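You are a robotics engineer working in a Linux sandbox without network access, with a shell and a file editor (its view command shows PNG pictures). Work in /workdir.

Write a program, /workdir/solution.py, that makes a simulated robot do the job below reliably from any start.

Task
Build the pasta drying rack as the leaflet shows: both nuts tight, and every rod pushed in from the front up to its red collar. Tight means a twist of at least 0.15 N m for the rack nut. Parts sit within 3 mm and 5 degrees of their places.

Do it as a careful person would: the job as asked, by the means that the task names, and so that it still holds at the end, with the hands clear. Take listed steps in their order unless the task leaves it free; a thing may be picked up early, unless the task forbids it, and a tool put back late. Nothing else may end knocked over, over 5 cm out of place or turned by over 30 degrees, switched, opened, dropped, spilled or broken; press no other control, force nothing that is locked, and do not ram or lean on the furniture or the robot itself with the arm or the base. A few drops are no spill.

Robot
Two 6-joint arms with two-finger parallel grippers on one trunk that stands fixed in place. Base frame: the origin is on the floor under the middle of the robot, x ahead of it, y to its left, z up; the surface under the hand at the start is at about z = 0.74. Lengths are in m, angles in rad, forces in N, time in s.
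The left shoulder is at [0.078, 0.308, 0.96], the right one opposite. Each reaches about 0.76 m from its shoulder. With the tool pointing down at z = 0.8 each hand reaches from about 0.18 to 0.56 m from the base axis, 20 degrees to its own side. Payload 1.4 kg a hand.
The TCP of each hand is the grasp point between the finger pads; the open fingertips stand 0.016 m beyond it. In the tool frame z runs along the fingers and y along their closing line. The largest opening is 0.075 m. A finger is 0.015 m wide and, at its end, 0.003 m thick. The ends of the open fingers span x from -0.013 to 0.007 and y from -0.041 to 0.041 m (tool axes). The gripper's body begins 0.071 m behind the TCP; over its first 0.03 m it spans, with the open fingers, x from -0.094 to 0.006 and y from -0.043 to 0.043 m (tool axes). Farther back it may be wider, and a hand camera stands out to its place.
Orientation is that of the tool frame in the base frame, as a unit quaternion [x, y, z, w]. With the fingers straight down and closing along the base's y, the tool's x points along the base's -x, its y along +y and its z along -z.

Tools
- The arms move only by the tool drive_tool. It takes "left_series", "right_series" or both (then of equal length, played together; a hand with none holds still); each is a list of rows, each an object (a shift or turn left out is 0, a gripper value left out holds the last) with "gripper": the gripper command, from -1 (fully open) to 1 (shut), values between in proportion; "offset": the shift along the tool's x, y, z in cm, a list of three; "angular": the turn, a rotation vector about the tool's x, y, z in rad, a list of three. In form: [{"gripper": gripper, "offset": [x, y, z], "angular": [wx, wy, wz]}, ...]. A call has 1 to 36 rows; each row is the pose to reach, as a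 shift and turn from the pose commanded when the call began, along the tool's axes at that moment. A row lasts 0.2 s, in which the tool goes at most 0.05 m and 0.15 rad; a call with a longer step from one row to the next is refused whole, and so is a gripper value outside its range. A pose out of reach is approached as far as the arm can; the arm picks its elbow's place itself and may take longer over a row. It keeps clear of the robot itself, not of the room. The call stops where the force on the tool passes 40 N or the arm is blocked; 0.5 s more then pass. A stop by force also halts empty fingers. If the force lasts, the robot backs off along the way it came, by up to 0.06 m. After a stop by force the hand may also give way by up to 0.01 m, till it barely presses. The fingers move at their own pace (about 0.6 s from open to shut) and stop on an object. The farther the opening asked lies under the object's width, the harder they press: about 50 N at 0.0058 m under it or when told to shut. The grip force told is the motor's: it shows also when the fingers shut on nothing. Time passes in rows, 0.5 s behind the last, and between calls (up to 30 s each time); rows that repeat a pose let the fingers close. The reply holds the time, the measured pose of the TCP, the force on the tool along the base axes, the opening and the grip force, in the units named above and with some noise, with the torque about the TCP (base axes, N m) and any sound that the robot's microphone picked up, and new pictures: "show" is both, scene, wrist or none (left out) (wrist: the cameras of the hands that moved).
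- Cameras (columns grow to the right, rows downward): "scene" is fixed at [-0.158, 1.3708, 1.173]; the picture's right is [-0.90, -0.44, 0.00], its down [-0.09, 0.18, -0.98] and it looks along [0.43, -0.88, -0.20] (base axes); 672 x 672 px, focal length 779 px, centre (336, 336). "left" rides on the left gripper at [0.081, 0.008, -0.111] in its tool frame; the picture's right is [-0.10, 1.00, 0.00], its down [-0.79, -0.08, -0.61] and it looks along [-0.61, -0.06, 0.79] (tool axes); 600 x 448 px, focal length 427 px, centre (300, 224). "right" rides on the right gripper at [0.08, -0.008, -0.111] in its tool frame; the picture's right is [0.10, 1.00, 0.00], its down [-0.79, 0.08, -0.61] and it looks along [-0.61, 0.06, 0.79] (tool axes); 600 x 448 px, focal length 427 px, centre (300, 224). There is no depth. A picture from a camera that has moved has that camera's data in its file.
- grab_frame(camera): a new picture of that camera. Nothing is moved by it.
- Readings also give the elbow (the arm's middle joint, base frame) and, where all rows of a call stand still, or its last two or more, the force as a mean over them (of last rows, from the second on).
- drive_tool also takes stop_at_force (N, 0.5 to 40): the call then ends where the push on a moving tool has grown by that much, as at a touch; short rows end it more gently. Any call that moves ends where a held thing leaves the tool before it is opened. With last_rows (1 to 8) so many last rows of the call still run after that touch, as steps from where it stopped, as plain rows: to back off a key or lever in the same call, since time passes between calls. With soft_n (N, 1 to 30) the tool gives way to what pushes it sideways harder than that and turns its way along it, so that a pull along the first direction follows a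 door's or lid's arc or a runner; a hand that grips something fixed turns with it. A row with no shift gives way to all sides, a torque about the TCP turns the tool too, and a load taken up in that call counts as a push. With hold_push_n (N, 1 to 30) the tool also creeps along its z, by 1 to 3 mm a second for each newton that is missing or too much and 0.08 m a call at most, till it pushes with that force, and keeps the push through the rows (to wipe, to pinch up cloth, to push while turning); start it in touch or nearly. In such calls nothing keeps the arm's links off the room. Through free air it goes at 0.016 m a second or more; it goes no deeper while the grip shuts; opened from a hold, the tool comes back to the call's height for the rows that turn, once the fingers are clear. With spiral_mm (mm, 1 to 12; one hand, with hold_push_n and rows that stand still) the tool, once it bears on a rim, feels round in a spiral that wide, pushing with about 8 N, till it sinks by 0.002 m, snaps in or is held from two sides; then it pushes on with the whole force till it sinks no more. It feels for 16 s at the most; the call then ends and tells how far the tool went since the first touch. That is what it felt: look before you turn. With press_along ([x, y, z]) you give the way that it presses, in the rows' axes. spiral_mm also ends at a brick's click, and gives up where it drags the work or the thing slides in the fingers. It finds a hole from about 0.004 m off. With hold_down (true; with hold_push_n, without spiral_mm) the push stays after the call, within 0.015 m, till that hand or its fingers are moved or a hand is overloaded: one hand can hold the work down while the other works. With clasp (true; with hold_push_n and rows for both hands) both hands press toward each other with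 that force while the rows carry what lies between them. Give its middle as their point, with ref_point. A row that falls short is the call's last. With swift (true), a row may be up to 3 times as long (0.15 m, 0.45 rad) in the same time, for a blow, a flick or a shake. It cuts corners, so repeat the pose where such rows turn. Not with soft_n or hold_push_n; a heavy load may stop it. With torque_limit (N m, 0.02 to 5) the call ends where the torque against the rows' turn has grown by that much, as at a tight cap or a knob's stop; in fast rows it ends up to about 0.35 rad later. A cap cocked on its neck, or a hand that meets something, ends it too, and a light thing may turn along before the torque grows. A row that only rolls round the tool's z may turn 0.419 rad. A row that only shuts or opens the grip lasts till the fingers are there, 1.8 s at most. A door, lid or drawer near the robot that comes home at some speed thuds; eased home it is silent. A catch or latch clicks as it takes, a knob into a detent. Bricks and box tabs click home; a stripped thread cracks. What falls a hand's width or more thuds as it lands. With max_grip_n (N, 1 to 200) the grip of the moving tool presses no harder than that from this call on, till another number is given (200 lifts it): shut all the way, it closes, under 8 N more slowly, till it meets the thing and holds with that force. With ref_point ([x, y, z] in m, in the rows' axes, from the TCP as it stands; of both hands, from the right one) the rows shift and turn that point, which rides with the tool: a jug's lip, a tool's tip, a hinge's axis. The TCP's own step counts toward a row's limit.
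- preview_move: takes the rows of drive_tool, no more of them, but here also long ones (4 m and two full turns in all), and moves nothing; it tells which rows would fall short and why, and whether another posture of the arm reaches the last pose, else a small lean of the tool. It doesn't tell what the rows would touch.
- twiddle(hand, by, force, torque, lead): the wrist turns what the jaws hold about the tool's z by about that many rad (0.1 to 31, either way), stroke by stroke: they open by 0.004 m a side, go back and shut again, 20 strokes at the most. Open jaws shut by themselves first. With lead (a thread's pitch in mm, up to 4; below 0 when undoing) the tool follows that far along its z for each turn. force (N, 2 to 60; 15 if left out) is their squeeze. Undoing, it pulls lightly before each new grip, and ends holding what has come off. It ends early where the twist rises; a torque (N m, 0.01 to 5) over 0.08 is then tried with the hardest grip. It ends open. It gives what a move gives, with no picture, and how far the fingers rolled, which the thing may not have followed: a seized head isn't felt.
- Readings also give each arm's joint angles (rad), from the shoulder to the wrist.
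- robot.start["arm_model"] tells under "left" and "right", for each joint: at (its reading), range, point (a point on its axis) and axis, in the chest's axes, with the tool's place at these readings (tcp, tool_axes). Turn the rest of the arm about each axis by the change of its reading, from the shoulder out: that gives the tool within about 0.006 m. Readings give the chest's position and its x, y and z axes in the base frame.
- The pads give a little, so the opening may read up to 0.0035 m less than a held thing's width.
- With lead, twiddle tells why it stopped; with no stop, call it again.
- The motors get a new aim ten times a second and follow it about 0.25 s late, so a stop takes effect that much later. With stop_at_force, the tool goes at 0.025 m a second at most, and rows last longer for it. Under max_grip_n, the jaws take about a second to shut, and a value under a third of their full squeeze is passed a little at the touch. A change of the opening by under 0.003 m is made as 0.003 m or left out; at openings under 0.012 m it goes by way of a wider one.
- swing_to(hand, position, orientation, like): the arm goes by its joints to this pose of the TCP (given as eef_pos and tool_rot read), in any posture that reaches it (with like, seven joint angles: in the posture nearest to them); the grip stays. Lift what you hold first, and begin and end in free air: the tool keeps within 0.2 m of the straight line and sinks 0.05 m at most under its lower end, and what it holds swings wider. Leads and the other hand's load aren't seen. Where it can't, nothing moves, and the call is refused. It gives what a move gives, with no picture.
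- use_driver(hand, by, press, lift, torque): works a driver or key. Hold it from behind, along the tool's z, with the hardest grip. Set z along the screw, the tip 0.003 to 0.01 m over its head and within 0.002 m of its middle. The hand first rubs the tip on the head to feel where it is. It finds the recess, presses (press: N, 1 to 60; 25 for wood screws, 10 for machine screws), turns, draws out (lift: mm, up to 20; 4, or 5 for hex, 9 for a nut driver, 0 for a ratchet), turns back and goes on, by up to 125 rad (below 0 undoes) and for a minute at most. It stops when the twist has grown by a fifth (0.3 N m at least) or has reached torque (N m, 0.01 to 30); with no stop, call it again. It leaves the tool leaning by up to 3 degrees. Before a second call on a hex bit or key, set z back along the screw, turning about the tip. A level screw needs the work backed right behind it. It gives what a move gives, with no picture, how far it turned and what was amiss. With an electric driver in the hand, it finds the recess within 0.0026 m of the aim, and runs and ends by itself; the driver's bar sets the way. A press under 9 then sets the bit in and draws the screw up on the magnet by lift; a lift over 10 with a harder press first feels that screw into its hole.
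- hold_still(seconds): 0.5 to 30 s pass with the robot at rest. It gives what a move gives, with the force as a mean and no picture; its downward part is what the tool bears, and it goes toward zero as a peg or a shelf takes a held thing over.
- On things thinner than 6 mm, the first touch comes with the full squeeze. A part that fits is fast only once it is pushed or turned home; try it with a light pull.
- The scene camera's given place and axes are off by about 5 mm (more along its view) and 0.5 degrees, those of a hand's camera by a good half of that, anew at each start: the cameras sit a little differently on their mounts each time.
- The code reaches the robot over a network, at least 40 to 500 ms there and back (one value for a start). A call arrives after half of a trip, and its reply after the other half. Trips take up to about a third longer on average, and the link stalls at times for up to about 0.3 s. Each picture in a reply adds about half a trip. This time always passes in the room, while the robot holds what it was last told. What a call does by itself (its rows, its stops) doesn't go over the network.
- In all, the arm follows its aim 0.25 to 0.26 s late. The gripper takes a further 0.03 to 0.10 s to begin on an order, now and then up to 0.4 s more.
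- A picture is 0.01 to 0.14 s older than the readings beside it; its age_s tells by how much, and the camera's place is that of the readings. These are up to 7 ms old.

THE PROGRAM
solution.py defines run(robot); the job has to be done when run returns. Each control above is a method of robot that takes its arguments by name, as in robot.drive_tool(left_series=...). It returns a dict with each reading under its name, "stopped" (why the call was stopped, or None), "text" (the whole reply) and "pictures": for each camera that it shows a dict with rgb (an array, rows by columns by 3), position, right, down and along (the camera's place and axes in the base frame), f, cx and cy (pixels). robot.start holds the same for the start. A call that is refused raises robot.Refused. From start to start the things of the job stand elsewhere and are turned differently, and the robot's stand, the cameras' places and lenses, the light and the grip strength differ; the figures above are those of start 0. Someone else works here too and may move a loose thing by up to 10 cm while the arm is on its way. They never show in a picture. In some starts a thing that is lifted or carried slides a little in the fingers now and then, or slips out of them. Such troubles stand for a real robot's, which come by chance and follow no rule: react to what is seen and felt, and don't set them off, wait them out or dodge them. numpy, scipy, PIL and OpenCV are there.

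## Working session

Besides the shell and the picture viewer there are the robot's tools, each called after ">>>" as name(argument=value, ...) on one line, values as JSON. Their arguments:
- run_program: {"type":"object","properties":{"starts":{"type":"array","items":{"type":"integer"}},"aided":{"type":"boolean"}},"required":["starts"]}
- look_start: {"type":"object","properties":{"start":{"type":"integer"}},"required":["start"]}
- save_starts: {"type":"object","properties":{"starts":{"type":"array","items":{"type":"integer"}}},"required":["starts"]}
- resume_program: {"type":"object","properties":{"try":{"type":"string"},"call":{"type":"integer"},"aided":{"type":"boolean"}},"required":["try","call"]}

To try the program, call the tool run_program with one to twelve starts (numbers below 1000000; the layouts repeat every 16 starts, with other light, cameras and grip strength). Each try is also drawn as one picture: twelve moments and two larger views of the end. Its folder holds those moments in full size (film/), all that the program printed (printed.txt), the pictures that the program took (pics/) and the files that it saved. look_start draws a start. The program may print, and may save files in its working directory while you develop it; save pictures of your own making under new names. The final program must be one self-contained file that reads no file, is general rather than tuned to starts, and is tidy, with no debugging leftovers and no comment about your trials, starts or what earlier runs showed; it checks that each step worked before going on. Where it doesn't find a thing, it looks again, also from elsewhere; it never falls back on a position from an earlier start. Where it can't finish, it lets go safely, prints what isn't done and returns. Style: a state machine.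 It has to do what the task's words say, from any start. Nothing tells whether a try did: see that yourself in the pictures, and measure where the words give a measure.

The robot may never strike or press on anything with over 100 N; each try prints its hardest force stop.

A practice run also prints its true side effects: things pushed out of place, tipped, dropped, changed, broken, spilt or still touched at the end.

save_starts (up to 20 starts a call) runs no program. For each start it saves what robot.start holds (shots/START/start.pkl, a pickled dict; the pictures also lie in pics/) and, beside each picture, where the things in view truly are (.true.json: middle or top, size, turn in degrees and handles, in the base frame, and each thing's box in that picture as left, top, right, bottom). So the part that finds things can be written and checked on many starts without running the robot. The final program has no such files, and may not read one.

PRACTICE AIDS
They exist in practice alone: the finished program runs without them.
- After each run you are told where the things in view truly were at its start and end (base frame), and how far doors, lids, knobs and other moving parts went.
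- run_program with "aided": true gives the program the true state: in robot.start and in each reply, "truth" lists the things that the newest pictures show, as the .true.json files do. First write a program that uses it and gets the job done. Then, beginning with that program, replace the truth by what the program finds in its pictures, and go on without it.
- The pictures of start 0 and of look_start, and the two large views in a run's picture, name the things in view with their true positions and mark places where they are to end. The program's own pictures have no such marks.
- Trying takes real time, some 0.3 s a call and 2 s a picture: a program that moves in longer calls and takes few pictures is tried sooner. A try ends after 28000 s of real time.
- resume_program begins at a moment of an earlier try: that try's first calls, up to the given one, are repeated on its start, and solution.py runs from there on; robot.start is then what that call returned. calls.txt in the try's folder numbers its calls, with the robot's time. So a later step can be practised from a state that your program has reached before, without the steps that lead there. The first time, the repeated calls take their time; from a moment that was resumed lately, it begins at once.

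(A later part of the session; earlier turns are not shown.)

```bash
cd /workdir; wc -l src/* dev/*.py; cat dev/build.sh; ls runs | tail -20
```

```text
   139 src/10_base.py
   233 src/20_vision.py
   301 src/30_arm.py
   278 src/40_world.py
   152 src/50_space.py
   394 src/60_skills.py
   163 src/70_job.py
    20 dev/an1.py
    21 dev/an2.py
    16 dev/an3.py
    10 dev/an4.py
    14 dev/an5.py
    22 dev/an6.py
    30 dev/an7.py
    13 dev/an8.py
    17 dev/an9.py
    33 dev/cal1.py
    46 dev/cal2.py
    35 dev/cal3.py
    37 dev/cal4.py
    53 dev/devwrap.py
    16 dev/dist.py
    17 dev/e1.py
    29 dev/e2.py
     4 dev/ed.py
    13 dev/fing1.py
    16 dev/fing2.py
    47 dev/fing3.py
    36 dev/hooks.py
    14 dev/ik1.py
    31 dev/ik2.py
    52 dev/kin.py
    14 dev/mont.py
    26 dev/off.py
    25 dev/ov.py
    17 dev/pl1.py
    28 dev/pl2.py
    30 dev/rect.py
    15 dev/rep.py
    60 dev/sv.py
    17 dev/tri.py
   140 dev/vis.py
    11 dev/x1.py
    30 dev/x2.py
    25 dev/x3.py
    19 dev/x4.py
     6 dev/x5.py
    13 dev/x6.py
    23 dev/xl.py
    34 dev/xlib.py
  2835 total
#!/bin/bash
# build.sh final | dev [extra files]
cd /workdir
if [ "$1" = final ]; then cat src/*.py > solution.py; else shift; cat src/*.py dev/devwrap.py "$@" > solution.py; fi
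python3 -m py_compile solution.py && wc -l solution.py
004_start3
005_start0
005_start15
006_start0
007_start0
007_start7
007_start9
008_start0
009_start0
010_start0
010_start14
010_start7
011_start0
011_start14
011_start17
011_start19
011_start21
011_start24
011_start28
011_start31
```

```bash
cd /workdir; cat src/10_base.py src/30_arm.py
```

```text
"""Builds the pasta drying rack: two posts, the beam, two nuts, nine rods.

The arms' readings are off by degrees, so the program keeps one Kalman filter over the errors of the
arms and cameras and the poses of all parts. Every picture updates it by fitting the parts' outlines.
Motions are planned in the filter's frame, in which the table top is level. A state machine (class
Job) takes the leaflet's steps in order and checks each one before it goes on.
"""
import itertools
from collections import namedtuple

import cv2
import numpy as np
from scipy.spatial import ConvexHull
from scipy.spatial.transform import Rotation

SIDES = ("left", "right")
EX, EY, EZ = np.eye(3)
DEG = np.pi / 180

# Sizes of the parts (m).
TABLE = 0.74
BASE_SIZE = np.array([0.43, 0.11, 0.028])
BEAM_SIZE = np.array([0.41, 0.03, 0.024])
REST_SIZE = np.array([0.26, 0.056, 0.026])
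HALF_SPAN, SOCKET = 0.186, 0.0193
POST_SIDE, POST_LENGTH = 0.026, 0.19
TENON_SIDE, TENON_LENGTH = 0.0185, 0.018
STUD_RADIUS, STUD_LENGTH = 0.003, 0.036
NUT_RADIUS, NUT_HEIGHT = 0.0137, 0.02
ROD_RADIUS, ROD_HALF, ROD_LEVEL = 0.005, 0.12, TABLE + 0.019
COLLAR_RADIUS, COLLAR_BACK, COLLAR_FRONT = 0.008, -0.021, -0.015
HOLES = 0.038 * np.arange(-4, 5)
HOLE_WIDTH, BORE_WIDTH, CHAMFER = 0.0106, 0.007, 0.0018
MAX_OPENING = 0.075
MASS = {"post": 0.1, "beam": 0.18, "nut": 0.01, "rod": 0.015}


class Setback(Exception):
    """A step did not work."""


# ---------------------------------------------------------------- geometry

def turn(vector):
    return cv2.Rodrigues(np.array(vector, float).reshape(3, 1))[0]


def rotvec(matrix):
    return Rotation.from_matrix(matrix).as_rotvec()


def pose(position=(0, 0, 0), rotation=None):
    result = np.eye(4)
    result[:3, 3] = position
    if rotation is not None:
        result[:3, :3] = rotation
    return result


def nudge(six):
    return pose(six[:3], turn(six[3:]))


def inverse(frame):
    return pose(-frame[:3, :3].T @ frame[:3, 3], frame[:3, :3].T)


def apply(frame, points):
    return np.asarray(points) @ frame[:3, :3].T + frame[:3, 3]


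def shifted(frame, shift):
    return pose(frame[:3, 3] + shift, frame[:3, :3])


def turned(frame, vector, pivot):
    rotation = turn(vector)
    return pose(pivot - rotation @ pivot, rotation) @ frame


def difference(goal, frame):
    """Shift and rotation vector, in world axes, that take frame to goal."""
    return np.r_[goal[:3, 3] - frame[:3, 3], rotvec(goal[:3, :3] @ frame[:3, :3].T)]


def cross(a, b):
    a, b = np.asarray(a), np.asarray(b)
    return a[..., [1, 2, 0]] * b[..., [2, 0, 1]] - a[..., [2, 0, 1]] * b[..., [1, 2, 0]]


def adjoint(frame):
    """Maps a small motion in the frame's own axes to a twist about the world's origin."""
    result = np.zeros((6, 6))
    result[:3, :3] = result[3:, 3:] = frame[:3, :3]
    result[:3, 3:] = cross(frame[:3, 3], frame[:3, :3].T).T
    return result


def norm(vector):
    return float(np.linalg.norm(vector))


def unit(vector):
    return np.asarray(vector) / (np.linalg.norm(vector, axis=-1, keepdims=True) + 1e-12)


def heading(vector):
    return float(np.arctan2(vector[1], vector[0]))


def wrap(angle, period=2 * np.pi):
    return (angle + period / 2) % period - period / 2


def ramp(value, zero, one):
    return np.clip((value - zero) / (one - zero), 0, 1)


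def flat(x, y, z, yaw):
    return pose((x, y, z), turn(yaw * EZ))


def hand_axes(yaw, pitch, roll=0.0):
    """Fingers down and closing along y, then leant forward by pitch and swung round by yaw."""
    return turn(yaw * EZ) @ turn(-pitch * EY) @ np.diag([-1.0, 1, -1]) @ turn(roll * EZ)


def corners(low, high):
    return np.array(list(itertools.product(*zip(low, high))), float)


def prism(start, end, radius):
    axis = unit(np.subtract(end, start))
    side = unit(cross(axis, np.eye(3)[np.argmin(np.abs(axis))]))
    angles = np.arange(8)[:, None] * np.pi / 4
    ring = radius * (np.cos(angles) * side + np.sin(angles) * cross(axis, side))
    return np.vstack([ring + start, ring + end])


# ---------------------------------------------------------------- arms

class Hull:
    def __init__(self, points):
        hull = ConvexHull(points)
        self.points = np.array(points, float)[hull.vertices]
        self.planes = np.unique(hull.equations.round(5), axis=0)
        self.centre = self.points.mean(0)
        pairs = {tuple(sorted(pair)) for face in hull.simplices for pair in itertools.combinations(face, 2)}
        skin = np.vstack([np.linspace(points[a], points[b], int(norm(points[a] - points[b]) / 0.025) + 2)
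                          for a, b in pairs])
        self.skin = skin[np.unique((skin / 0.02).round(), axis=0, return_index=True)[1]]
        self.radius = np.linalg.norm(self.points - self.centre, axis=1).max()

    def distance(self, points):
        near = points[((points - self.centre) ** 2).sum(1) < (self.radius + 0.04) ** 2]
        return (near @ self.planes[:, :3].T + self.planes[:, 3]).max(1).min() if len(near) else 0.04


def finger_hulls(sign):
    def section(z, front, thick):
        return corners((front, 0, z), (0.007, sign * thick, z))
    return [Hull(np.vstack([section(0.016, -0.013, 0.003), section(-0.012, -0.03, 0.009)])),
            Hull(np.vstack([section(-0.012, -0.03, 0.009), section(-0.055, -0.094, 0.027)])),
            Hull(corners((-0.094, -sign * 0.045, -0.072), (0.007, sign * 0.026, -0.058)))]


class Arm:
    """Kinematics, error model and motion of one arm.

    The errors are: shift (3) and tilt (2) of the mount, joint offsets (6), sag of joints 2 to 5 (4),
    play of joint 1 (1), slop that changes as the joints move (6), and the camera's seat (6)."""
    ERROR_MEAN = np.r_[0.005, 0, 0, 0, -0.018, np.zeros(6), 0.0006, 0.0006, 0.006, 0.01, 0.0025, np.zeros(12)]
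    ERROR_SPREAD = np.r_[0.01, 0.005, 0.005, 0.008, 0.012, 0.015, 0.02, 0.02, 0.04, 0.04, 0.03,
                         0.0004, 0.0004, 0.002, 0.004, 0.0007,
                         0.001, 0.0008, 0.0008, 0.0015, 0.0015, 0.0015, 0.002, 0.002, 0.004, [0.005] * 3]
    SLOP = slice(16, 22)
    FRICTION = np.array([0.005, 0.009, 0.009, 0.007, 0.0055, 0.0065])
    BACKLASH = np.array([0, 0.006, 0, 0.002, 0.0013, 0])
    STIFFNESS = np.array([80, 80, 80, 10, 10, 10])
    FINGERS = {sign: finger_hulls(sign) for sign in (-1, 1)}

    def __init__(self, robot, side, errors):
        self.robot, self.side, self.errors, self.partner = robot, side, errors, None
        self.sign = 1 if side == "left" else -1
        start = robot.start
        model = start["arm_model"][side]
        chest = pose(start["chest position"], np.array(start["chest axes"]).T)
        self.live = [i for i, axis in enumerate(model["axis"]) if any(axis)]
        self.rest, self.limits = np.array(model["at"])[self.live], np.array(model["range"])[self.live]
        self.points = apply(chest, model["point"])[self.live]
        self.axes = unit(np.array(model["axis"])[self.live] @ chest[:3, :3].T)
        self.tool_rest = chest @ pose(model["tcp"], Rotation.from_matrix(np.array(model["tool_axes"]).T).as_matrix())
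        self.seat = inverse(self.tool_rest) @ camera_pose(start["pictures"][side])
        self.wrist = self.points[4] + self.axes[4] * ((self.points[5] - self.points[4]) @ self.axes[4])
        point, out = self.points, unit(self.points[4] - self.tool_rest[:3, 3]) @ self.axes[4]
        forearm = point[3] - point[2]
        outward = cross(self.axes[2], unit(forearm))
        knuckle = point[2] + 0.06 * forearm + 0.058 * outward * np.sign(outward @ (point[2] - point[1]))
        self.link_hulls = [(1, Hull(prism(point[1], point[2], 0.045))),
                           (2, Hull(np.vstack([prism(knuckle, point[3], 0.037), prism(point[2], knuckle, 0.042)]))),
                           (3, Hull(prism(point[3], point[4], 0.04))),
                           (3, Hull(prism(point[4], point[4] + 0.055 * np.sign(out) * self.axes[4], 0.036)))]
        self.hand_hulls = [Hull(corners((-0.094, -0.045, -0.101), (0.007, 0.045, -0.071))),
                           Hull(prism((-0.044, 0, -0.1), (-0.044, 0, -0.205), 0.036))]
        self.camera_hull = Hull(np.vstack([apply(self.seat, corners((-0.016, -0.016, -0.03), (0.016, 0.016, 0))),
                                           prism((-0.02, 0, -0.115), (-0.02, 0, -0.13), 0.008)]))
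        self.joints = self.command = self.rest.copy()
        self.play, self.load, self.travel = 0.0, 0.0, np.zeros(6)
        self.grip, self.engaged = None, False
        self.read(start)

    def chain(self, joints):
        """Motions of the links from the rest posture, with the joints' points and axes."""
        links, frame = np.empty((6, 4, 4)), np.eye(4)
        for i in range(6):
            frame = links[i] = frame @ turned(np.eye(4), self.axes[i] * (joints[i] - self.rest[i]), self.points[i])
        rotations = links[:, :3, :3]
        return (links, np.einsum("nij,nj->ni", rotations, self.points) + links[:, :3, 3],
                np.einsum("nij,nj->ni", rotations, self.axes))

    def nominal(self, joints):
        links, points, axes = self.chain(joints)
        return links[5] @ self.tool_rest, points, axes

    def weight_torques(self, joints):
        tool, points, axes = self.nominal(joints)
        places = np.array([points[1], (points[1] + points[2]) / 2, (points[2] + points[3]) / 2, points[4], points[5],
                           apply(tool, (-0.04, 0, -0.085)), tool[:3, 3]])
        weights = 9.81 * np.array([0, 1.3, 1.0, 0.45, 0.4, 0.7, self.load])
        beyond = np.cumsum(weights[::-1])[::-1][:6, None]
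        moments = np.cumsum((places * weights[:, None])[::-1], 0)[::-1][:6] - beyond * points
        return (cross(moments, -EZ) * axes).sum(1)

    def true_chain(self, joints, play=None):
        errors = self.errors
        torques = self.weight_torques(joints)
        angles = joints + errors[5:11] + errors[self.SLOP] + self.BACKLASH * np.tanh(torques / 0.03)
        angles[1:5] += errors[11:15] * torques[1:5]
        angles[0] -= errors[15] * (self.play if play is None else play)
        mount = shifted(turned(np.eye(4), np.r_[errors[3:5], 0], self.points[0]), errors[:3])
        links, points, axes = self.chain(angles)
        return mount @ links, apply(mount, points), axes @ mount[:3, :3].T

    def true(self, joints, play=None):
        links, points, axes = self.true_chain(joints, play)
        return links[5] @ self.tool_rest, points, axes

    def tool(self):
        return self.true(self.joints)[0]

    def camera_seat(self):
        return self.seat @ nudge(self.errors[22:])

    def sensitivity(self, joints, play):
        """The tool's twist for a change in each error."""
        _, points, axes = self.true(joints, play)
        screws = np.hstack([cross(points, axes), axes]).T
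        return np.hstack([adjoint(pose(self.points[0]))[:, :5], screws,
                          (screws * self.weight_torques(joints))[:, 1:5], -play * screws[:, :1], screws,
                          np.zeros((6, 6))])

    def jacobian(self, joints, point=None):
        tool, points, axes = self.true(joints)
        return np.hstack([cross(axes, (tool[:3, 3] if point is None else point) - points), axes]).T

    def give(self, joints, force, point=None):
        """How far the commands have to lead the joints for the tool to exert a force."""
        return self.jacobian(joints, point)[:3].T @ force / self.STIFFNESS

    def guess(self, goal):
        """The posture of the faultless arm for a tool pose, in closed form; None if it is far out of reach."""
        def angle(axis, old, new):
            return np.arctan2(axis @ cross(old, new), old @ new - (axis @ old) * (axis @ new))

        points, axes, normal = self.points, self.axes, self.axes[1]
        motion = goal @ inverse(self.tool_rest)
        swing = angle(axes[0], self.wrist - points[0], apply(motion, self.wrist) - points[0])
        motion = turned(motion, -swing * axes[0], points[0])
        roller = motion[:3, :3] @ axes[5]
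        pitch = angle(normal, cross(normal, axes[5]), cross(normal, roller))
        pitched = turn(pitch * normal)
        span = apply(motion, self.wrist) - pitched @ (self.wrist - points[3]) - points[1]
        upper, lower, span = (way - normal * (way @ normal) for way in (points[2] - points[1], points[3] - points[2], span))
        cosine = (span @ span - upper @ upper - lower @ lower) / (2 * norm(upper) * norm(lower))
        if abs(cosine) > 1.03:
            return None
        bent = angle(normal, upper, lower)
        elbow = np.sign(bent) * np.arccos(np.clip(cosine, -0.99, 0.99)) - bent
        shoulder = angle(normal, upper + turn(elbow * normal) @ lower, span)
        yaw = angle(axes[4], axes[5], pitched.T @ roller)
        roll = angle(axes[5], axes[4], (pitched @ turn(yaw * axes[4])).T @ motion[:3, :3] @ axes[4])
        changes = np.array([swing, shoulder, elbow, pitch - shoulder - elbow, yaw, roll])
        changes[1:4] *= np.sign(axes[1:4] @ normal)
        middle = self.limits.mean(1)
        joints = middle + wrap(self.rest + changes - middle)
        return joints if (np.abs(joints - middle) < self.limits[:, 1] - middle + 0.08).all() else None

    def solve(self, goal, seed=None, model=None, margin=0.04):
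        """Joint readings at which the tool is at goal, or None."""
        model = model or (lambda joints: self.true(joints, 0))
        seed = self.guess(goal) if seed is None else seed
        if seed is None:
            return None
        joints, scale = np.array(seed, float), np.array([1, 1, 1, 0.25, 0.25, 0.25])
        last = np.inf
        for count in range(30):
            tool, points, axes = model(joints)
            miss = difference(goal, tool) * scale
            if norm(miss) < 3e-5:
                return joints
            if count > 7 and norm(miss) > 0.9 * last:
                break
            last = norm(miss)
            slopes = np.hstack([cross(axes, tool[:3, 3] - points), axes]) * scale
            step = np.linalg.solve(slopes @ slopes.T + (1e-6 + 0.02 * last ** 2) * np.eye(6), slopes @ miss)
            joints = np.clip(joints + step / max(1, np.abs(step).max() / 0.5),
                             self.limits[:, 0] + margin, self.limits[:, 1] - margin)
        return None

    def line(self, goals, seed=None, step=0.02):
        """Joints along straight pieces through the goals, from seed on; None if one is out of reach."""
        path = [self.joints if seed is None else seed]
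        frame = self.true(path[0], 0)[0]
        for goal in goals:
            change = difference(goal, frame)
            count = max(1, int(np.ceil(max(norm(change[:3]) / step, norm(change[3:]) / (5 * step)))))
            for share in np.arange(1, count + 1) / count:
                joints = self.solve(pose(frame[:3, 3] + share * change[:3], turn(share * change[3:]) @ frame[:3, :3]),
                                    path[-1], margin=0.015)
                if joints is None or np.abs(joints - path[-1]).max() > 0.5:
                    return None
                path.append(joints)
            frame = goal
        return path[1:]

    def hand(self, tool, opening):
        """(frame, hull) of the fingers and the hand."""
        return ([(tool @ pose(sign * opening / 2 * EY), hull) for sign in (-1, 1) for hull in self.FINGERS[sign]]
                + [(tool, hull) for hull in self.hand_hulls])

    def hulls(self, joints=None, opening=None):
        """(frame, hull) of the fingers, the hand, the links and, last, the camera."""
        links = self.true_chain(self.joints if joints is None else joints)[0]
        tool = links[5] @ self.tool_rest
        return (self.hand(tool, self.opening if opening is None else opening)
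                + [(links[i], hull) for i, hull in self.link_hulls] + [(tool, self.camera_hull)])

    def hand_gap(self, other_tool, opening):
        """The distance to the other hand at a pose in this tool's axes, with both open that far."""
        own, other = (arm.hand(tool, opening) + [(tool, arm.camera_hull)]
                      for arm, tool in ((self, np.eye(4)), (self.partner, other_tool)))
        cloud = np.vstack([apply(frame, hull.skin) for frame, hull in other])
        return min(hull.distance(apply(inverse(frame), cloud)) for frame, hull in own)

    def read(self, reply):
        joints = np.array(reply[self.side + "_joint angles"])[self.live]
        tool, points, axes = self.nominal(joints)
        joints += np.linalg.pinv(cross(axes, tool[:3, 3] - points).T) @ (reply[self.side + "_eef_pos"] - tool[:3, 3])
        self.note(joints)
        self.opening = reply[self.side + "_grip_width"]
        self.force = np.array(reply[self.side + "_ft_force"])
        self.torque = np.array(reply[self.side + "_ft_torque"])

    def note(self, joints):
        self.play = float(np.clip(self.play + (joints[0] - self.joints[0]) / 0.003, -1, 1))
        self.travel += np.maximum(np.abs(joints - self.joints) - 0.0005, 0)
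        self.joints = joints

    def drive(self, path, opening=None, pace=1.0, lead=True, **options):
        """Follows a joint path at an eased pace, leading each joint by its friction. Returns the last reply."""
        path = np.vstack([self.joints, path])
        tools = [self.nominal(joints)[0] for joints in path]
        rows = [max(norm(change[:3]) / 0.03, norm(change[3:]) / 0.1, np.abs(b - a).max() / 0.11) + 1e-9
                for change, a, b in zip(map(difference, tools[1:], tools), path[1:], path)]
        marks = np.r_[0, np.cumsum(rows)] / pace
        count = int(np.ceil(marks[-1] + (1.2 if marks[-1] > 0.5 else 0)))
        speeds = np.minimum(1, np.minimum(np.arange(1, count + 1), np.arange(count, 0, -1)) * 0.45)
        times = np.cumsum(speeds) / speeds.sum() * marks[-1]
        aims = np.stack([np.interp(times, marks, column) for column in path.T], 1)
        weight = 9.81 * self.load * EZ
        ahead, commands = self.command - self.joints - self.give(self.joints, weight), []
        for before, aim in zip(np.vstack([self.joints, aims]), aims):
            share = np.clip(np.abs(aim - before) / 0.002, 0, 1)
            ahead = (1 - share) * ahead + share * np.sign(aim - before) * self.FRICTION * lead
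            commands.append(aim + ahead + self.give(aim, weight))
        for aim in aims[:-1]:
            self.note(aim)
        return self.send(commands + commands[-1:], opening, **options)

    def send(self, commands, opening=None, **options):
        """Sends joint commands as rows of drive_tool."""
        steps = []
        for old, new in zip([self.command] + commands, commands):
            change = difference(self.nominal(new)[0], self.nominal(old)[0])
            steps += list(np.linspace(old, new, int(max(norm(change[:3]) / 0.045, norm(change[3:]) / 0.135)) + 2)[1:])
        for first in range(0, len(steps), 36):
            origin = inverse(self.nominal(self.command)[0])
            rows = []
            for joints in steps[first:first + 36]:
                step = origin @ self.nominal(joints)[0]
                rows.append({"offset": (100 * step[:3, 3]).tolist(), "angular": rotvec(step[:3, :3]).tolist()})
                if opening is not None:
                    rows[-1]["gripper"] = float(np.clip(1 - 2 * opening / MAX_OPENING, -1, 1))
            reply = self.robot.drive_tool(**{self.side + "_series": rows}, **options)
            self.command = np.array(joints)
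            self.read(reply)
            self.partner.read(reply)
            if reply["stopped"]:
                self.command = self.joints.copy()
                break
        return reply

    def lean(self, joints, force, point=None, rows=3):
        """Aims at a posture while exerting a force at a point."""
        way = np.clip((joints - self.joints) / 0.004, -1, 1)
        command = (joints + 0.7 * way * self.FRICTION + self.give(joints, force, point)
                   + self.give(joints, 9.81 * self.load * EZ))
        rows = max(rows, int(np.abs(command - self.command).max() / 0.06) + 1)
        return self.send(list(np.linspace(self.command, command, rows + 1)[1:]))

    def set_fingers(self, opening, force=200):
        self.send([self.command] * 3, opening, max_grip_n=force)
        return self.opening

    def settle(self, goal, point=None, close=0.0008, square=0.012, tries=6):
        """Creeps up on a goal against the joints' friction; point is where the miss is measured."""
        point = goal[:3, 3] if point is None else point
        lever = apply(inverse(goal), point)
        sag = self.give(self.joints, 9.81 * self.load * EZ)
        for count in range(tries + 1):
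            tool = self.tool()
            miss = np.r_[point - apply(tool, lever), difference(goal, tool)[3:]]
            if (norm(miss[:3]) < close and norm(miss[3:]) < square) or count == tries:
                return norm(miss[:3])
            step = np.linalg.lstsq(self.jacobian(self.joints, point), miss, rcond=0.01)[0]
            way, ahead = np.sign(step), self.command - self.joints - sag
            ahead = np.where(ahead * way > 0.5 * self.FRICTION, ahead, 0.6 * way * self.FRICTION)
            self.send([np.where(np.abs(step) > 0.0005, self.joints + step + ahead + sag, self.command)] * 2)
```

```bash
cd /workdir; cat src/60_skills.py
```

```text
# ---------------------------------------------------------------- grips

# frame: the tool's pose in the part's axes; width: of the part there; opening: of the fingers on the way in.
Grip = namedtuple("Grip", "frame width opening cost")
BACK = pose((0, 0, -0.05))


def grips_of(kind):
    """The ways to hold a part, each for one of its symmetric poses."""
    if kind == "post":
        spots = [(POST_LENGTH - 0.02, 35, 0), (POST_LENGTH - 0.018, 25, 0.2), (POST_LENGTH - 0.025, 47, 0.2),
                 (POST_LENGTH - 0.03, 62, 0.6), (POST_LENGTH - 0.04, 80, 1.2), (0.09, 90, 2), (0.08, 115, 2.5)]
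        return [Grip(pose(height * EZ, hand_axes(0, pitch * DEG)) @ pose(-shallow * EZ), POST_SIDE, 0.06,
                     cost + 200 * shallow) for height, pitch, cost in spots for shallow in (0, 0.008)[:1 + (pitch > 50)]]
    if kind == "beam":
        level = [Grip(pose(place * EX, hand_axes((yaw - 90) * DEG, np.pi / 2, roll * DEG)), BEAM_SIZE[2], 0.06,
                      abs(yaw) / 100 + 20 * abs(place))
                 for place in (0, -0.038, 0.038) for yaw in (0, -15, 15, -30, 30) for roll in (-90, 90)]
        above = [Grip(pose(rotation=turn(tip * DEG * EX))
                      @ pose((place, 0, 0.007 + abs(lean) / 15000 + abs(tip) / 2700), hand_axes(0, lean * DEG)),
                      BEAM_SIZE[1], 0.048 if tip else 0.06, abs(lean - 10) / 40 + abs(tip) / 8 + 6 * abs(place))
                 for place in (-0.065, 0.04) for lean in (15, 0, 30, -15) for tip in (0, -12, 12, -22, 22)]
        return level + above
    if kind == "nut":
        return [Grip(pose((0, 0, 0.0105), hand_axes(0, pitch * DEG)) @ pose((0.002, 0, -0.0095)), 2 * NUT_RADIUS, 0.045,
                     abs(pitch - 30) / 30) for pitch in (0, 15, 30, 40)]
    return [Grip(pose((place, 0, 0.005), hand_axes(0, pitch * DEG)), 2 * ROD_RADIUS, 0.021,
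                 abs(pitch - 30) / 30 + cost) for place, cost in ((-0.042, 0), (0.02, 1.5))
            for pitch in (30, 15, 42, 0, -20)]


def symmetries_of(kind):
    if kind == "beam":
        return [pose(rotation=turn(np.pi * axis)) for axis in (0 * EX, EZ, EX, EY)]
    axis, count = {"post": (EZ, 4), "nut": (EZ, 18), "rod": (EX, 12)}[kind]
    return [pose(rotation=turn(2 * np.pi * k / count * axis)) for k in range(count)]


# ---------------------------------------------------------------- moving, looking, taking

LYING = np.array([0.004, 0.004, 0.0001, 0.0002, 0.0002, 2 * DEG])
STANDING = np.array([0.004, 0.004, 0.0005, 0.005, 0.005, DEG])


class Bench:
    """The skills that the steps of the job are made of."""
    # Poses of the left hand: TCP, then yaw, pitch and roll in degrees. The right hand mirrors them.
    HOME = ((0.25, 0.47, 1.0), 15, 10, 0)
    FIRST_VIEWS = [((0.30, 0.45, 0.98), 10, 10, -60), ((0.30, 0.38, 0.93), 10, 15, 0), ((0.27, 0.30, 0.90), -10, 0, 0),
                   ((0.28, 0.28, 0.92), -40, 55, 0), ((0.33, 0.18, 1.0), -30, 40, 40), ((0.30, 0.12, 1.02), -50, 45, -50),
                   ((0.28, 0.15, 0.97), -10, 10, 0), ((0.27, 0.30, 0.98), -35, 15, 0)]

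    def __init__(self, robot):
        self.robot = robot
        self.world = World(robot)
        self.arms = list(self.world.arms.values())
        self.base, self.beam, self.rest = (self.world.all(kind)[0] for kind in ("base", "beam", "rest"))
        self.posts, self.nuts, self.rods = (self.world.all(kind) for kind in ("post", "nut", "rod"))
        self.homes = {arm: self.posture(arm, self.HOME) for arm in self.arms}
        self.random = np.random.default_rng(0)

    # ---- motion

    @staticmethod
    def posture(arm, view):
        (x, y, z), yaw, pitch, roll = view
        axes = hand_axes(arm.sign * yaw * DEG, pitch * DEG, arm.sign * roll * DEG)
        return arm.solve(pose((x, arm.sign * y, z), axes))

    def held(self, arm):
        return next((part for part in self.world.known() if part.parent is arm), None)

    def follow(self, arm, path, opening=None, pace=1.0):
        if path is None:
            raise Setback("a pose is out of the %s arm's reach" % arm.side)
        reply = arm.drive(path, opening, pace)
        if reply["stopped"]:
            raise Setback("the %s arm was stopped: %s" % (arm.side, reply["stopped"]))

    def go(self, arm, joints, opening=None):
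        """Goes to a posture by a free way."""
        if joints is None:
            raise Setback("a pose is out of the %s arm's reach" % arm.side)
        widest = max(arm.opening, opening or 0)
        path = Space(self.world, arm, opening=widest).route(joints)
        if path is None and self.is_idle(arm.partner) and joints is not self.homes[arm]:
            self.park(arm.partner)
            path = Space(self.world, arm, opening=widest).route(joints)
        self.follow(arm, path, opening)
        if np.abs(arm.joints - joints).max() > 0.06:
            dbg('re-anchor', mm(arm.joints - joints))
            arm.command = arm.joints.copy()
            self.follow(arm, [joints])

    def glide(self, arm, *goals, pace=0.6):
        """Goes in straight lines."""
        self.follow(arm, arm.line(goals), pace=pace)

    def is_idle(self, arm):
        return self.held(arm) is None and not arm.engaged

    def park(self, arm):
        if np.abs(arm.joints - self.homes[arm]).max() > 0.1:
            self.go(arm, self.homes[arm], None if self.held(arm) else MAX_OPENING)

    def make_room(self, arm, postures):
        if self.is_idle(arm.partner) and Space(self.world, arm).partner_gap(postures) < 0.03:
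            self.park(arm.partner)

    def reach(self, space, tools, least=0.001):
        """Postures for a run of tool poses and a cost for their awkwardness, or None."""
        postures = []
        for tool in tools:
            postures.append(space.arm.solve(tool, postures[-1] if postures else None, margin=0.05))
            if postures[-1] is None:
                return None
        if not all(space.gap(joints) > least for joints in postures):
            return None
        slack = np.minimum(postures - space.arm.limits[:, 0], space.arm.limits[:, 1] - postures).min(0)
        return postures, float(np.maximum(0, [0.3, 0.3, 0.9, 0.25, 0.5, 0.3] - slack).sum() * 4)

    def room(self, arm, opening=None, carried=(), ignore=()):
        """The space as it will be with the other arm parked."""
        others = [part for part in self.world.known() if isinstance(part.parent, Arm)]
        return Space(self.world, arm, list(ignore) + others, list(carried), opening, self.homes[arm.partner])

    # ---- looking

    def watch(self, arm, target, postures=(), elevation=30, distance=0.22, facing=None):
        """Takes a picture of a place, from the side of facing if that can be, clear of the other arm's postures."""
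        world = self.world
        spaces = [Space(world, arm, opening=0.07, partner_at=joints) for joints in [None, *postures]]
        near = heading(arm.points[0] - target)
        wanted = near if facing is None else heading(facing)
        options = itertools.product(near + np.arange(-100, 101, 12.5) * DEG, (10, 22, 35, 50, 65), (0, 0.05, 0.11, 0.19))
        for azimuth, rise, farther in sorted(options, key=lambda o: abs(wrap(o[0] - wanted)) * 1.5
                                             + abs(o[1] - elevation) / 25 + o[2] / 0.08):
            eye = target + (distance + farther) * (turn(azimuth * EZ) @ turn(-rise * DEG * EY))[:, 0]
            axes = hand_axes(azimuth + np.pi, (62 - rise) * DEG)
            joints = arm.solve(pose(eye - axes @ arm.seat[:3, 3], axes), margin=0.06)
            if joints is None or not spaces[0].in_sight(eye, target):
                continue
            path = all(space.gap(joints) > 0.018 for space in spaces) and spaces[0].route(joints)
            if path:
                self.follow(arm, path, 0.07)
                return world.look(arm.side)
        return None

    def track(self, camera, spreads):
        """Looks, allowing that some parts have shifted by their spreads, or by much more if they fit badly."""
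        world = self.world
        picture = world.grab(camera)
        for part, spread in spreads.items():
            world.loosen(part, spread)
        world.update(picture)
        for part in spreads:
            if part.expected > 10 and part.share() < 0.45:
                world.recover(picture, part)
        return picture

    def find_base(self, plan):
        reachable = np.array(list(itertools.product(np.arange(0.27, 0.65, 0.005), np.arange(-0.3, 0.3, 0.005))))
        score, place, yaw = plan.bar(plan.evidence("brown", TABLE + 0.024), *BASE_SIZE[:2], reachable)
        dbg('base', score, place)
        if score > 0.5:
            yaw = np.pi / 2 + wrap(yaw - np.pi / 2, np.pi)
            self.world.put(self.base, flat(*place, TABLE + BASE_SIZE[2] / 2, yaw), LYING * [5, 5, 1, 1, 1, 2])

    def admit(self, kind, frame, spread, plan, least=0.45):
        """Takes a guess for a missing part if its outline is there and it is not a known one."""
        world = self.world
        part = next((part for part in world.all(kind) if part.frame is None), None)
        others = [world.where(other)[:3, 3] for other in world.all(kind) if other.frame is not None]
        apart = 0.012 if kind == "rod" else 0.024
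        if part and all(norm(other - frame[:3, 3]) > apart for other in others):
            share = world.trial(part, frame, spread, plan.pictures)
            dbg('admit', kind, frame[:2, 3], dg(heading(frame[:3, 0])), '%.2f' % share, part.expected)
            if share < least or any(norm(other - world.where(part)[:3, 3]) < apart for other in others):
                world.forget(part)

    def find_parts(self, plan):
        missing = {part.kind for part in self.world.parts if part.frame is None}
        if "post" in missing:
            layers = np.array([plan.evidence("wood", TABLE + height) for height in (0.04, 0.065, 0.09, 0.13, 0.17)])
            for a, b in itertools.combinations(plan.spots((layers.min(0) + layers.mean(0)) / 2, 0.012, 0.2)[:4], 2):
                if abs(norm(a - b) - 0.18) < 0.02:
                    yaw = heading(a - b)
                    for place in (a, b):
                        self.admit("post", flat(*place, TABLE + REST_SIZE[2], yaw), STANDING, plan)
                    self.admit("rest", flat(*(a + b) / 2, TABLE + REST_SIZE[2] / 2, yaw), LYING, plan)
        if "beam" in missing:
            score, place, yaw = plan.bar(plan.evidence("wood", TABLE + 0.018), *BEAM_SIZE[:2])
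            if score > 0.6:
                self.admit("beam", flat(*place, TABLE + BEAM_SIZE[2] / 2, yaw), LYING, plan)
        if "nut" in missing:
            for place in plan.spots(plan.evidence("green", TABLE + 0.014), 0.012, 0.0):
                self.admit("nut", flat(*place, TABLE, 0), LYING, plan)
        if "rod" in missing:
            wood = np.maximum(plan.evidence("wood", ROD_LEVEL), plan.evidence("red", ROD_LEVEL))
            collar = (COLLAR_BACK + COLLAR_FRONT) / 2
            for place in plan.spots(plan.evidence("red", ROD_LEVEL), 0.005, -0.5):
                near = place + np.array(list(itertools.product((-0.002, 0, 0.002), repeat=2)))
                score, place, yaw = plan.bar(wood, 2 * ROD_HALF, ROD_RADIUS, near, -collar)
                if score > 0.6:
                    self.admit("rod", flat(*place, ROD_LEVEL, yaw) @ pose(-collar * EX),
                               [0.003, 0.003, 0.0003, 0.002, 0.002, 2 * DEG], plan)

    def missing(self):
        return [part for part in self.world.parts if part.frame is None and part.kind not in ("rest", "fingers")]

    def first_look(self):
        """Finds the base, and with it the gross errors of the arms; then the other parts and the fine ones."""
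        world = self.world
        for arm in self.arms:
            self.go(arm, self.homes[arm], MAX_OPENING)
        pictures = [world.grab("scene")]
        for arm in self.arms:
            for view in self.FIRST_VIEWS:
                self.go(arm, self.posture(arm, view))
                pictures.append(world.grab(arm.side))
            self.park(arm)
            world.fit_seat(arm, [picture for picture in pictures if picture.camera == arm.side])
        self.find_base(Map(pictures))
        world.calibrate(pictures, 60)
        for widest in (15, 8):
            self.find_parts(Map(pictures))
            world.calibrate(pictures, widest)
        return pictures

    def search(self, pictures, around, tries=16):
        """Looks over the table, least seen places near around first, till no part is missing."""
        places = np.array(list(itertools.product((0.25, 0.36, 0.47, 0.58), np.arange(-0.55, 0.56, 0.11))))
        remote = np.linalg.norm(places[:, None] - np.array(around)[:, :2], axis=2).min(1) / 0.25
        for _ in range(tries):
            if not self.missing():
                return
            best = np.argmin(Map(pictures).views(places) + remote)
            remote[best] += 1
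            for arm in sorted(filter(self.is_idle, self.arms), key=lambda arm: -arm.sign * places[best, 1]):
                picture = self.watch(arm, np.r_[places[best], TABLE], elevation=65, distance=0.3)
                if picture:
                    pictures.append(picture)
                    self.find_parts(Map(pictures))
                    break

    # ---- taking

    def pick_options(self, part, choices):
        """Those of the choices (cost, arm, grip) in which the part can be taken where it is, best first."""
        frame, options = self.world.where(part), []
        spaces = {(arm, grip.opening): self.room(arm, grip.opening) for _, arm, grip in choices}
        for cost, arm, grip in sorted(choices, key=lambda choice: choice[0]):
            if len(options) >= 4 and cost > sorted(option[0] for option in options)[3]:
                break
            for symmetry in symmetries_of(part.kind):
                tool = frame @ symmetry @ grip.frame
                if tool[2, 2] > 0.1 or (part.kind != "beam" and abs(tool[2, 1]) > 0.2):
                    continue
                found = self.reach(spaces[arm, grip.opening], [tool, tool @ BACK])
                if found and arm.solve(shifted(tool, 0.05 * EZ), found[0][0]) is not None:
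                    options.append((cost + found[1], arm, grip, symmetry))
        return sorted(options, key=lambda option: option[0])

    def meet(self, giver, between):
        """A pose of the giver's tool, easy on both arms, with the other tool at between from it."""
        arms = giver, giver.partner
        place = self.random.uniform((0.27, -0.12, 0.88), (0.45, 0.12, 1.15))
        easy = np.concatenate([(0.6 * arm.sign, 0, 1.9, 0, np.pi / 2, 0) for arm in arms])
        easy += self.random.normal(0, 1, 12) * np.tile([0.2, 0.2, 0.2, 0.5, 0.4, 0.9], 2)
        joints, weights = easy.copy(), np.r_[[100] * 3, [30] * 3, [12] * 3, np.tile([1, 0.5, 1, 1, 1.5, 0.7], 2)]
        for _ in range(12):
            (first, *screws), (second, *others) = arms[0].nominal(joints[:6]), arms[1].nominal(joints[6:])
            goal = first @ between
            own, other = (np.hstack([cross(axes, frame[:3, 3] - points), axes]).T
                          for frame, (points, axes) in ((goal, screws), (second, others)))
            slopes = np.vstack([np.hstack([-own, other]), np.hstack([0 * own, other])[:3], np.eye(12)])
            miss = np.r_[difference(goal, second), place - second[:3, 3], easy - joints]
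            step = np.linalg.lstsq(slopes * weights[:, None], miss * weights, rcond=None)[0]
            joints += step / max(1, np.abs(step).max() / 0.6)
        return arms[0].nominal(joints[:6])[0]

    def plan_hand_over(self, giver, tool, grip_frame, part, choices):
        """Cost, a posture of the giver, whose tool is now so turned, and the grip and symmetry in which the
        other hand can take the part there in one of the choices. None if there is none."""
        taker, options = giver.partner, []
        pairs = [(cost, grip, symmetry, inverse(grip_frame) @ symmetry @ grip.frame)
                 for cost, arm, grip in choices if arm is taker for symmetry in symmetries_of(part.kind)]
        pairs = [pair for pair in pairs if giver.hand_gap(pair[3], pair[1].opening) > 0.012]
        carrying = self.room(giver, carried=[(part, inverse(grip_frame))], opening=0.06)
        for count in range(600 if pairs else 0):
            if len(options) >= 8 or (options and count > 150):
                break
            cost, grip, symmetry, between = pairs[int(len(pairs) * self.random.random() ** 2)]
            meeting = self.meet(giver, between)
            given = self.reach(carrying, [meeting, meeting @ BACK], 0.02)
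            if given:
                space = Space(self.world, taker, [part], [], grip.opening, given[0][0])
                space.add(part, meeting @ inverse(grip_frame))
                taken = self.reach(space, [meeting @ between, meeting @ between @ BACK], 0.002)
                if taken:
                    swing = norm(difference(meeting, tool)[3:])
                    options.append((cost + given[1] + taken[1] + swing, given[0][0], grip, symmetry))
        dbg('hand-over options', len(pairs), len(options), count if pairs else None, [round(o[0], 2) for o in options])
        return min(options, key=lambda option: option[0]) if options else None

    def confirm(self, arm, part):
        """Looks at a part that is about to be taken; it may have been moved."""
        lying = not isinstance(part.parent, Arm)
        self.track(arm.side, {part: np.array([1, 1, 0, 0, 0, 5] if lying else [1, 1, 1, 5, 5, 5]) * 0.0005})
        dbg('confirm', part.kind, part.matched, part.expected)
        if part.expected > 12 and part.share() < 0.25:
            raise Setback("the %s is not where it was" % part.kind)

    def grasp(self, arm, part, grip, symmetry):
        world = self.world
        world.relabel(part, symmetry)

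        def goal():
            return world.where(part) @ grip.frame

        postures = [arm.solve(goal() @ BACK), arm.solve(goal())]
        self.make_room(arm, [joints for joints in postures if joints is not None])
        self.go(arm, postures[0], grip.opening)
        self.confirm(arm, part)
        self.glide(arm, goal() @ pose((0, 0, -0.025)))
        self.confirm(arm, part)
        arm.engaged = True
        self.glide(arm, goal() @ pose((0, 0, -0.015)), goal(), pace=0.4)
        arm.settle(goal(), close=0.0013, square=0.03, tries=3)
        width = arm.set_fingers(0)
        dbg('grasp', part.kind, arm.side, 'width', mm(width), 'miss', mm((inverse(goal()) @ arm.tool())[:3, 3]))
        if not -0.005 < width - grip.width < 0.009:
            raise Setback("the %s hand did not get hold of the %s" % (arm.side, part.kind))
        giver, place = part.parent, world.where(part)
        frame = shifted(place, arm.tool()[:3, 1] * ((arm.tool()[:3, 3] - goal()[:3, 3]) @ arm.tool()[:3, 1]))
        world.put(part, frame, [0.0012] * 3 + [0.025] * 3, arm)
        arm.load, arm.grip, arm.engaged = MASS[part.kind], grip, False
        if isinstance(giver, Arm):
            self.let_go(giver, 0.06)
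        else:
            self.glide(arm, shifted(arm.tool(), 0.05 * EZ), pace=0.4)
        self.check_hold(arm)

    def check_hold(self, arm):
        part = self.held(arm)
        if arm.opening < 0.5 * arm.grip.width:
            self.world.forget(part)
            arm.load = 0
            raise Setback("the %s slipped out of the %s hand" % (part.kind, arm.side))
        self.track(arm.side, {part: np.array([0.0005] * 3 + [0.005] * 3)})

    def let_go(self, arm, opening, away=BACK):
        arm.load, arm.engaged = 0, True
        arm.set_fingers(opening)
        self.glide(arm, arm.tool() @ away)
        arm.engaged = False

    def fetch(self, part, finals):
        """Gets the part into one of the final grips (cost, arm, grip), from hand to hand if need be."""
        finals = sorted(finals, key=lambda choice: choice[0])
        every = sorted(((grip.cost, arm, grip) for arm in self.arms for grip in grips_of(part.kind)),
                       key=lambda choice: choice[0])
        plan = None
        if not isinstance(part.parent, Arm):
            options = self.pick_options(part, finals)
            if not options:
                options = [option for arm in self.arms
                           for option in self.pick_options(part, [choice for choice in every if choice[1] is arm])[:2]]
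                if not options:
                    raise Setback("the %s is out of reach" % part.kind)
                plans = [(option, self.plan_hand_over(option[1], self.world.where(part) @ option[3] @ option[2].frame,
                                                      option[2].frame, part, finals)) for option in options]
                option, plan = min(plans, key=lambda pair: pair[0][0] + (pair[1][0] if pair[1] else 100))
                options = [option]
            dbg('fetch', part.kind, options[0][1].side, 'cost %.2f' % options[0][0], mm(options[0][2].frame[:3, 3]))
            self.grasp(options[0][1], part, *options[0][2:])
        for _ in range(3):
            giver = part.parent
            if any(arm is giver and np.allclose(grip.frame, giver.grip.frame) for _, arm, grip in finals):
                return giver
            grip_frame = inverse(part.frame)
            plan = (plan or self.plan_hand_over(giver, giver.tool(), grip_frame, part, finals)
                    or self.plan_hand_over(giver, giver.tool(), grip_frame, part, every))
            if plan is None:
                break
            self.make_room(giver, plan[1:2])
            self.go(giver, plan[1])
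            self.check_hold(giver)
            self.track("scene", {part: np.zeros(6)})
            self.grasp(giver.partner, part, *plan[2:])
            plan = None
        raise Setback("no grip on the %s lets it be put in" % part.kind)
```

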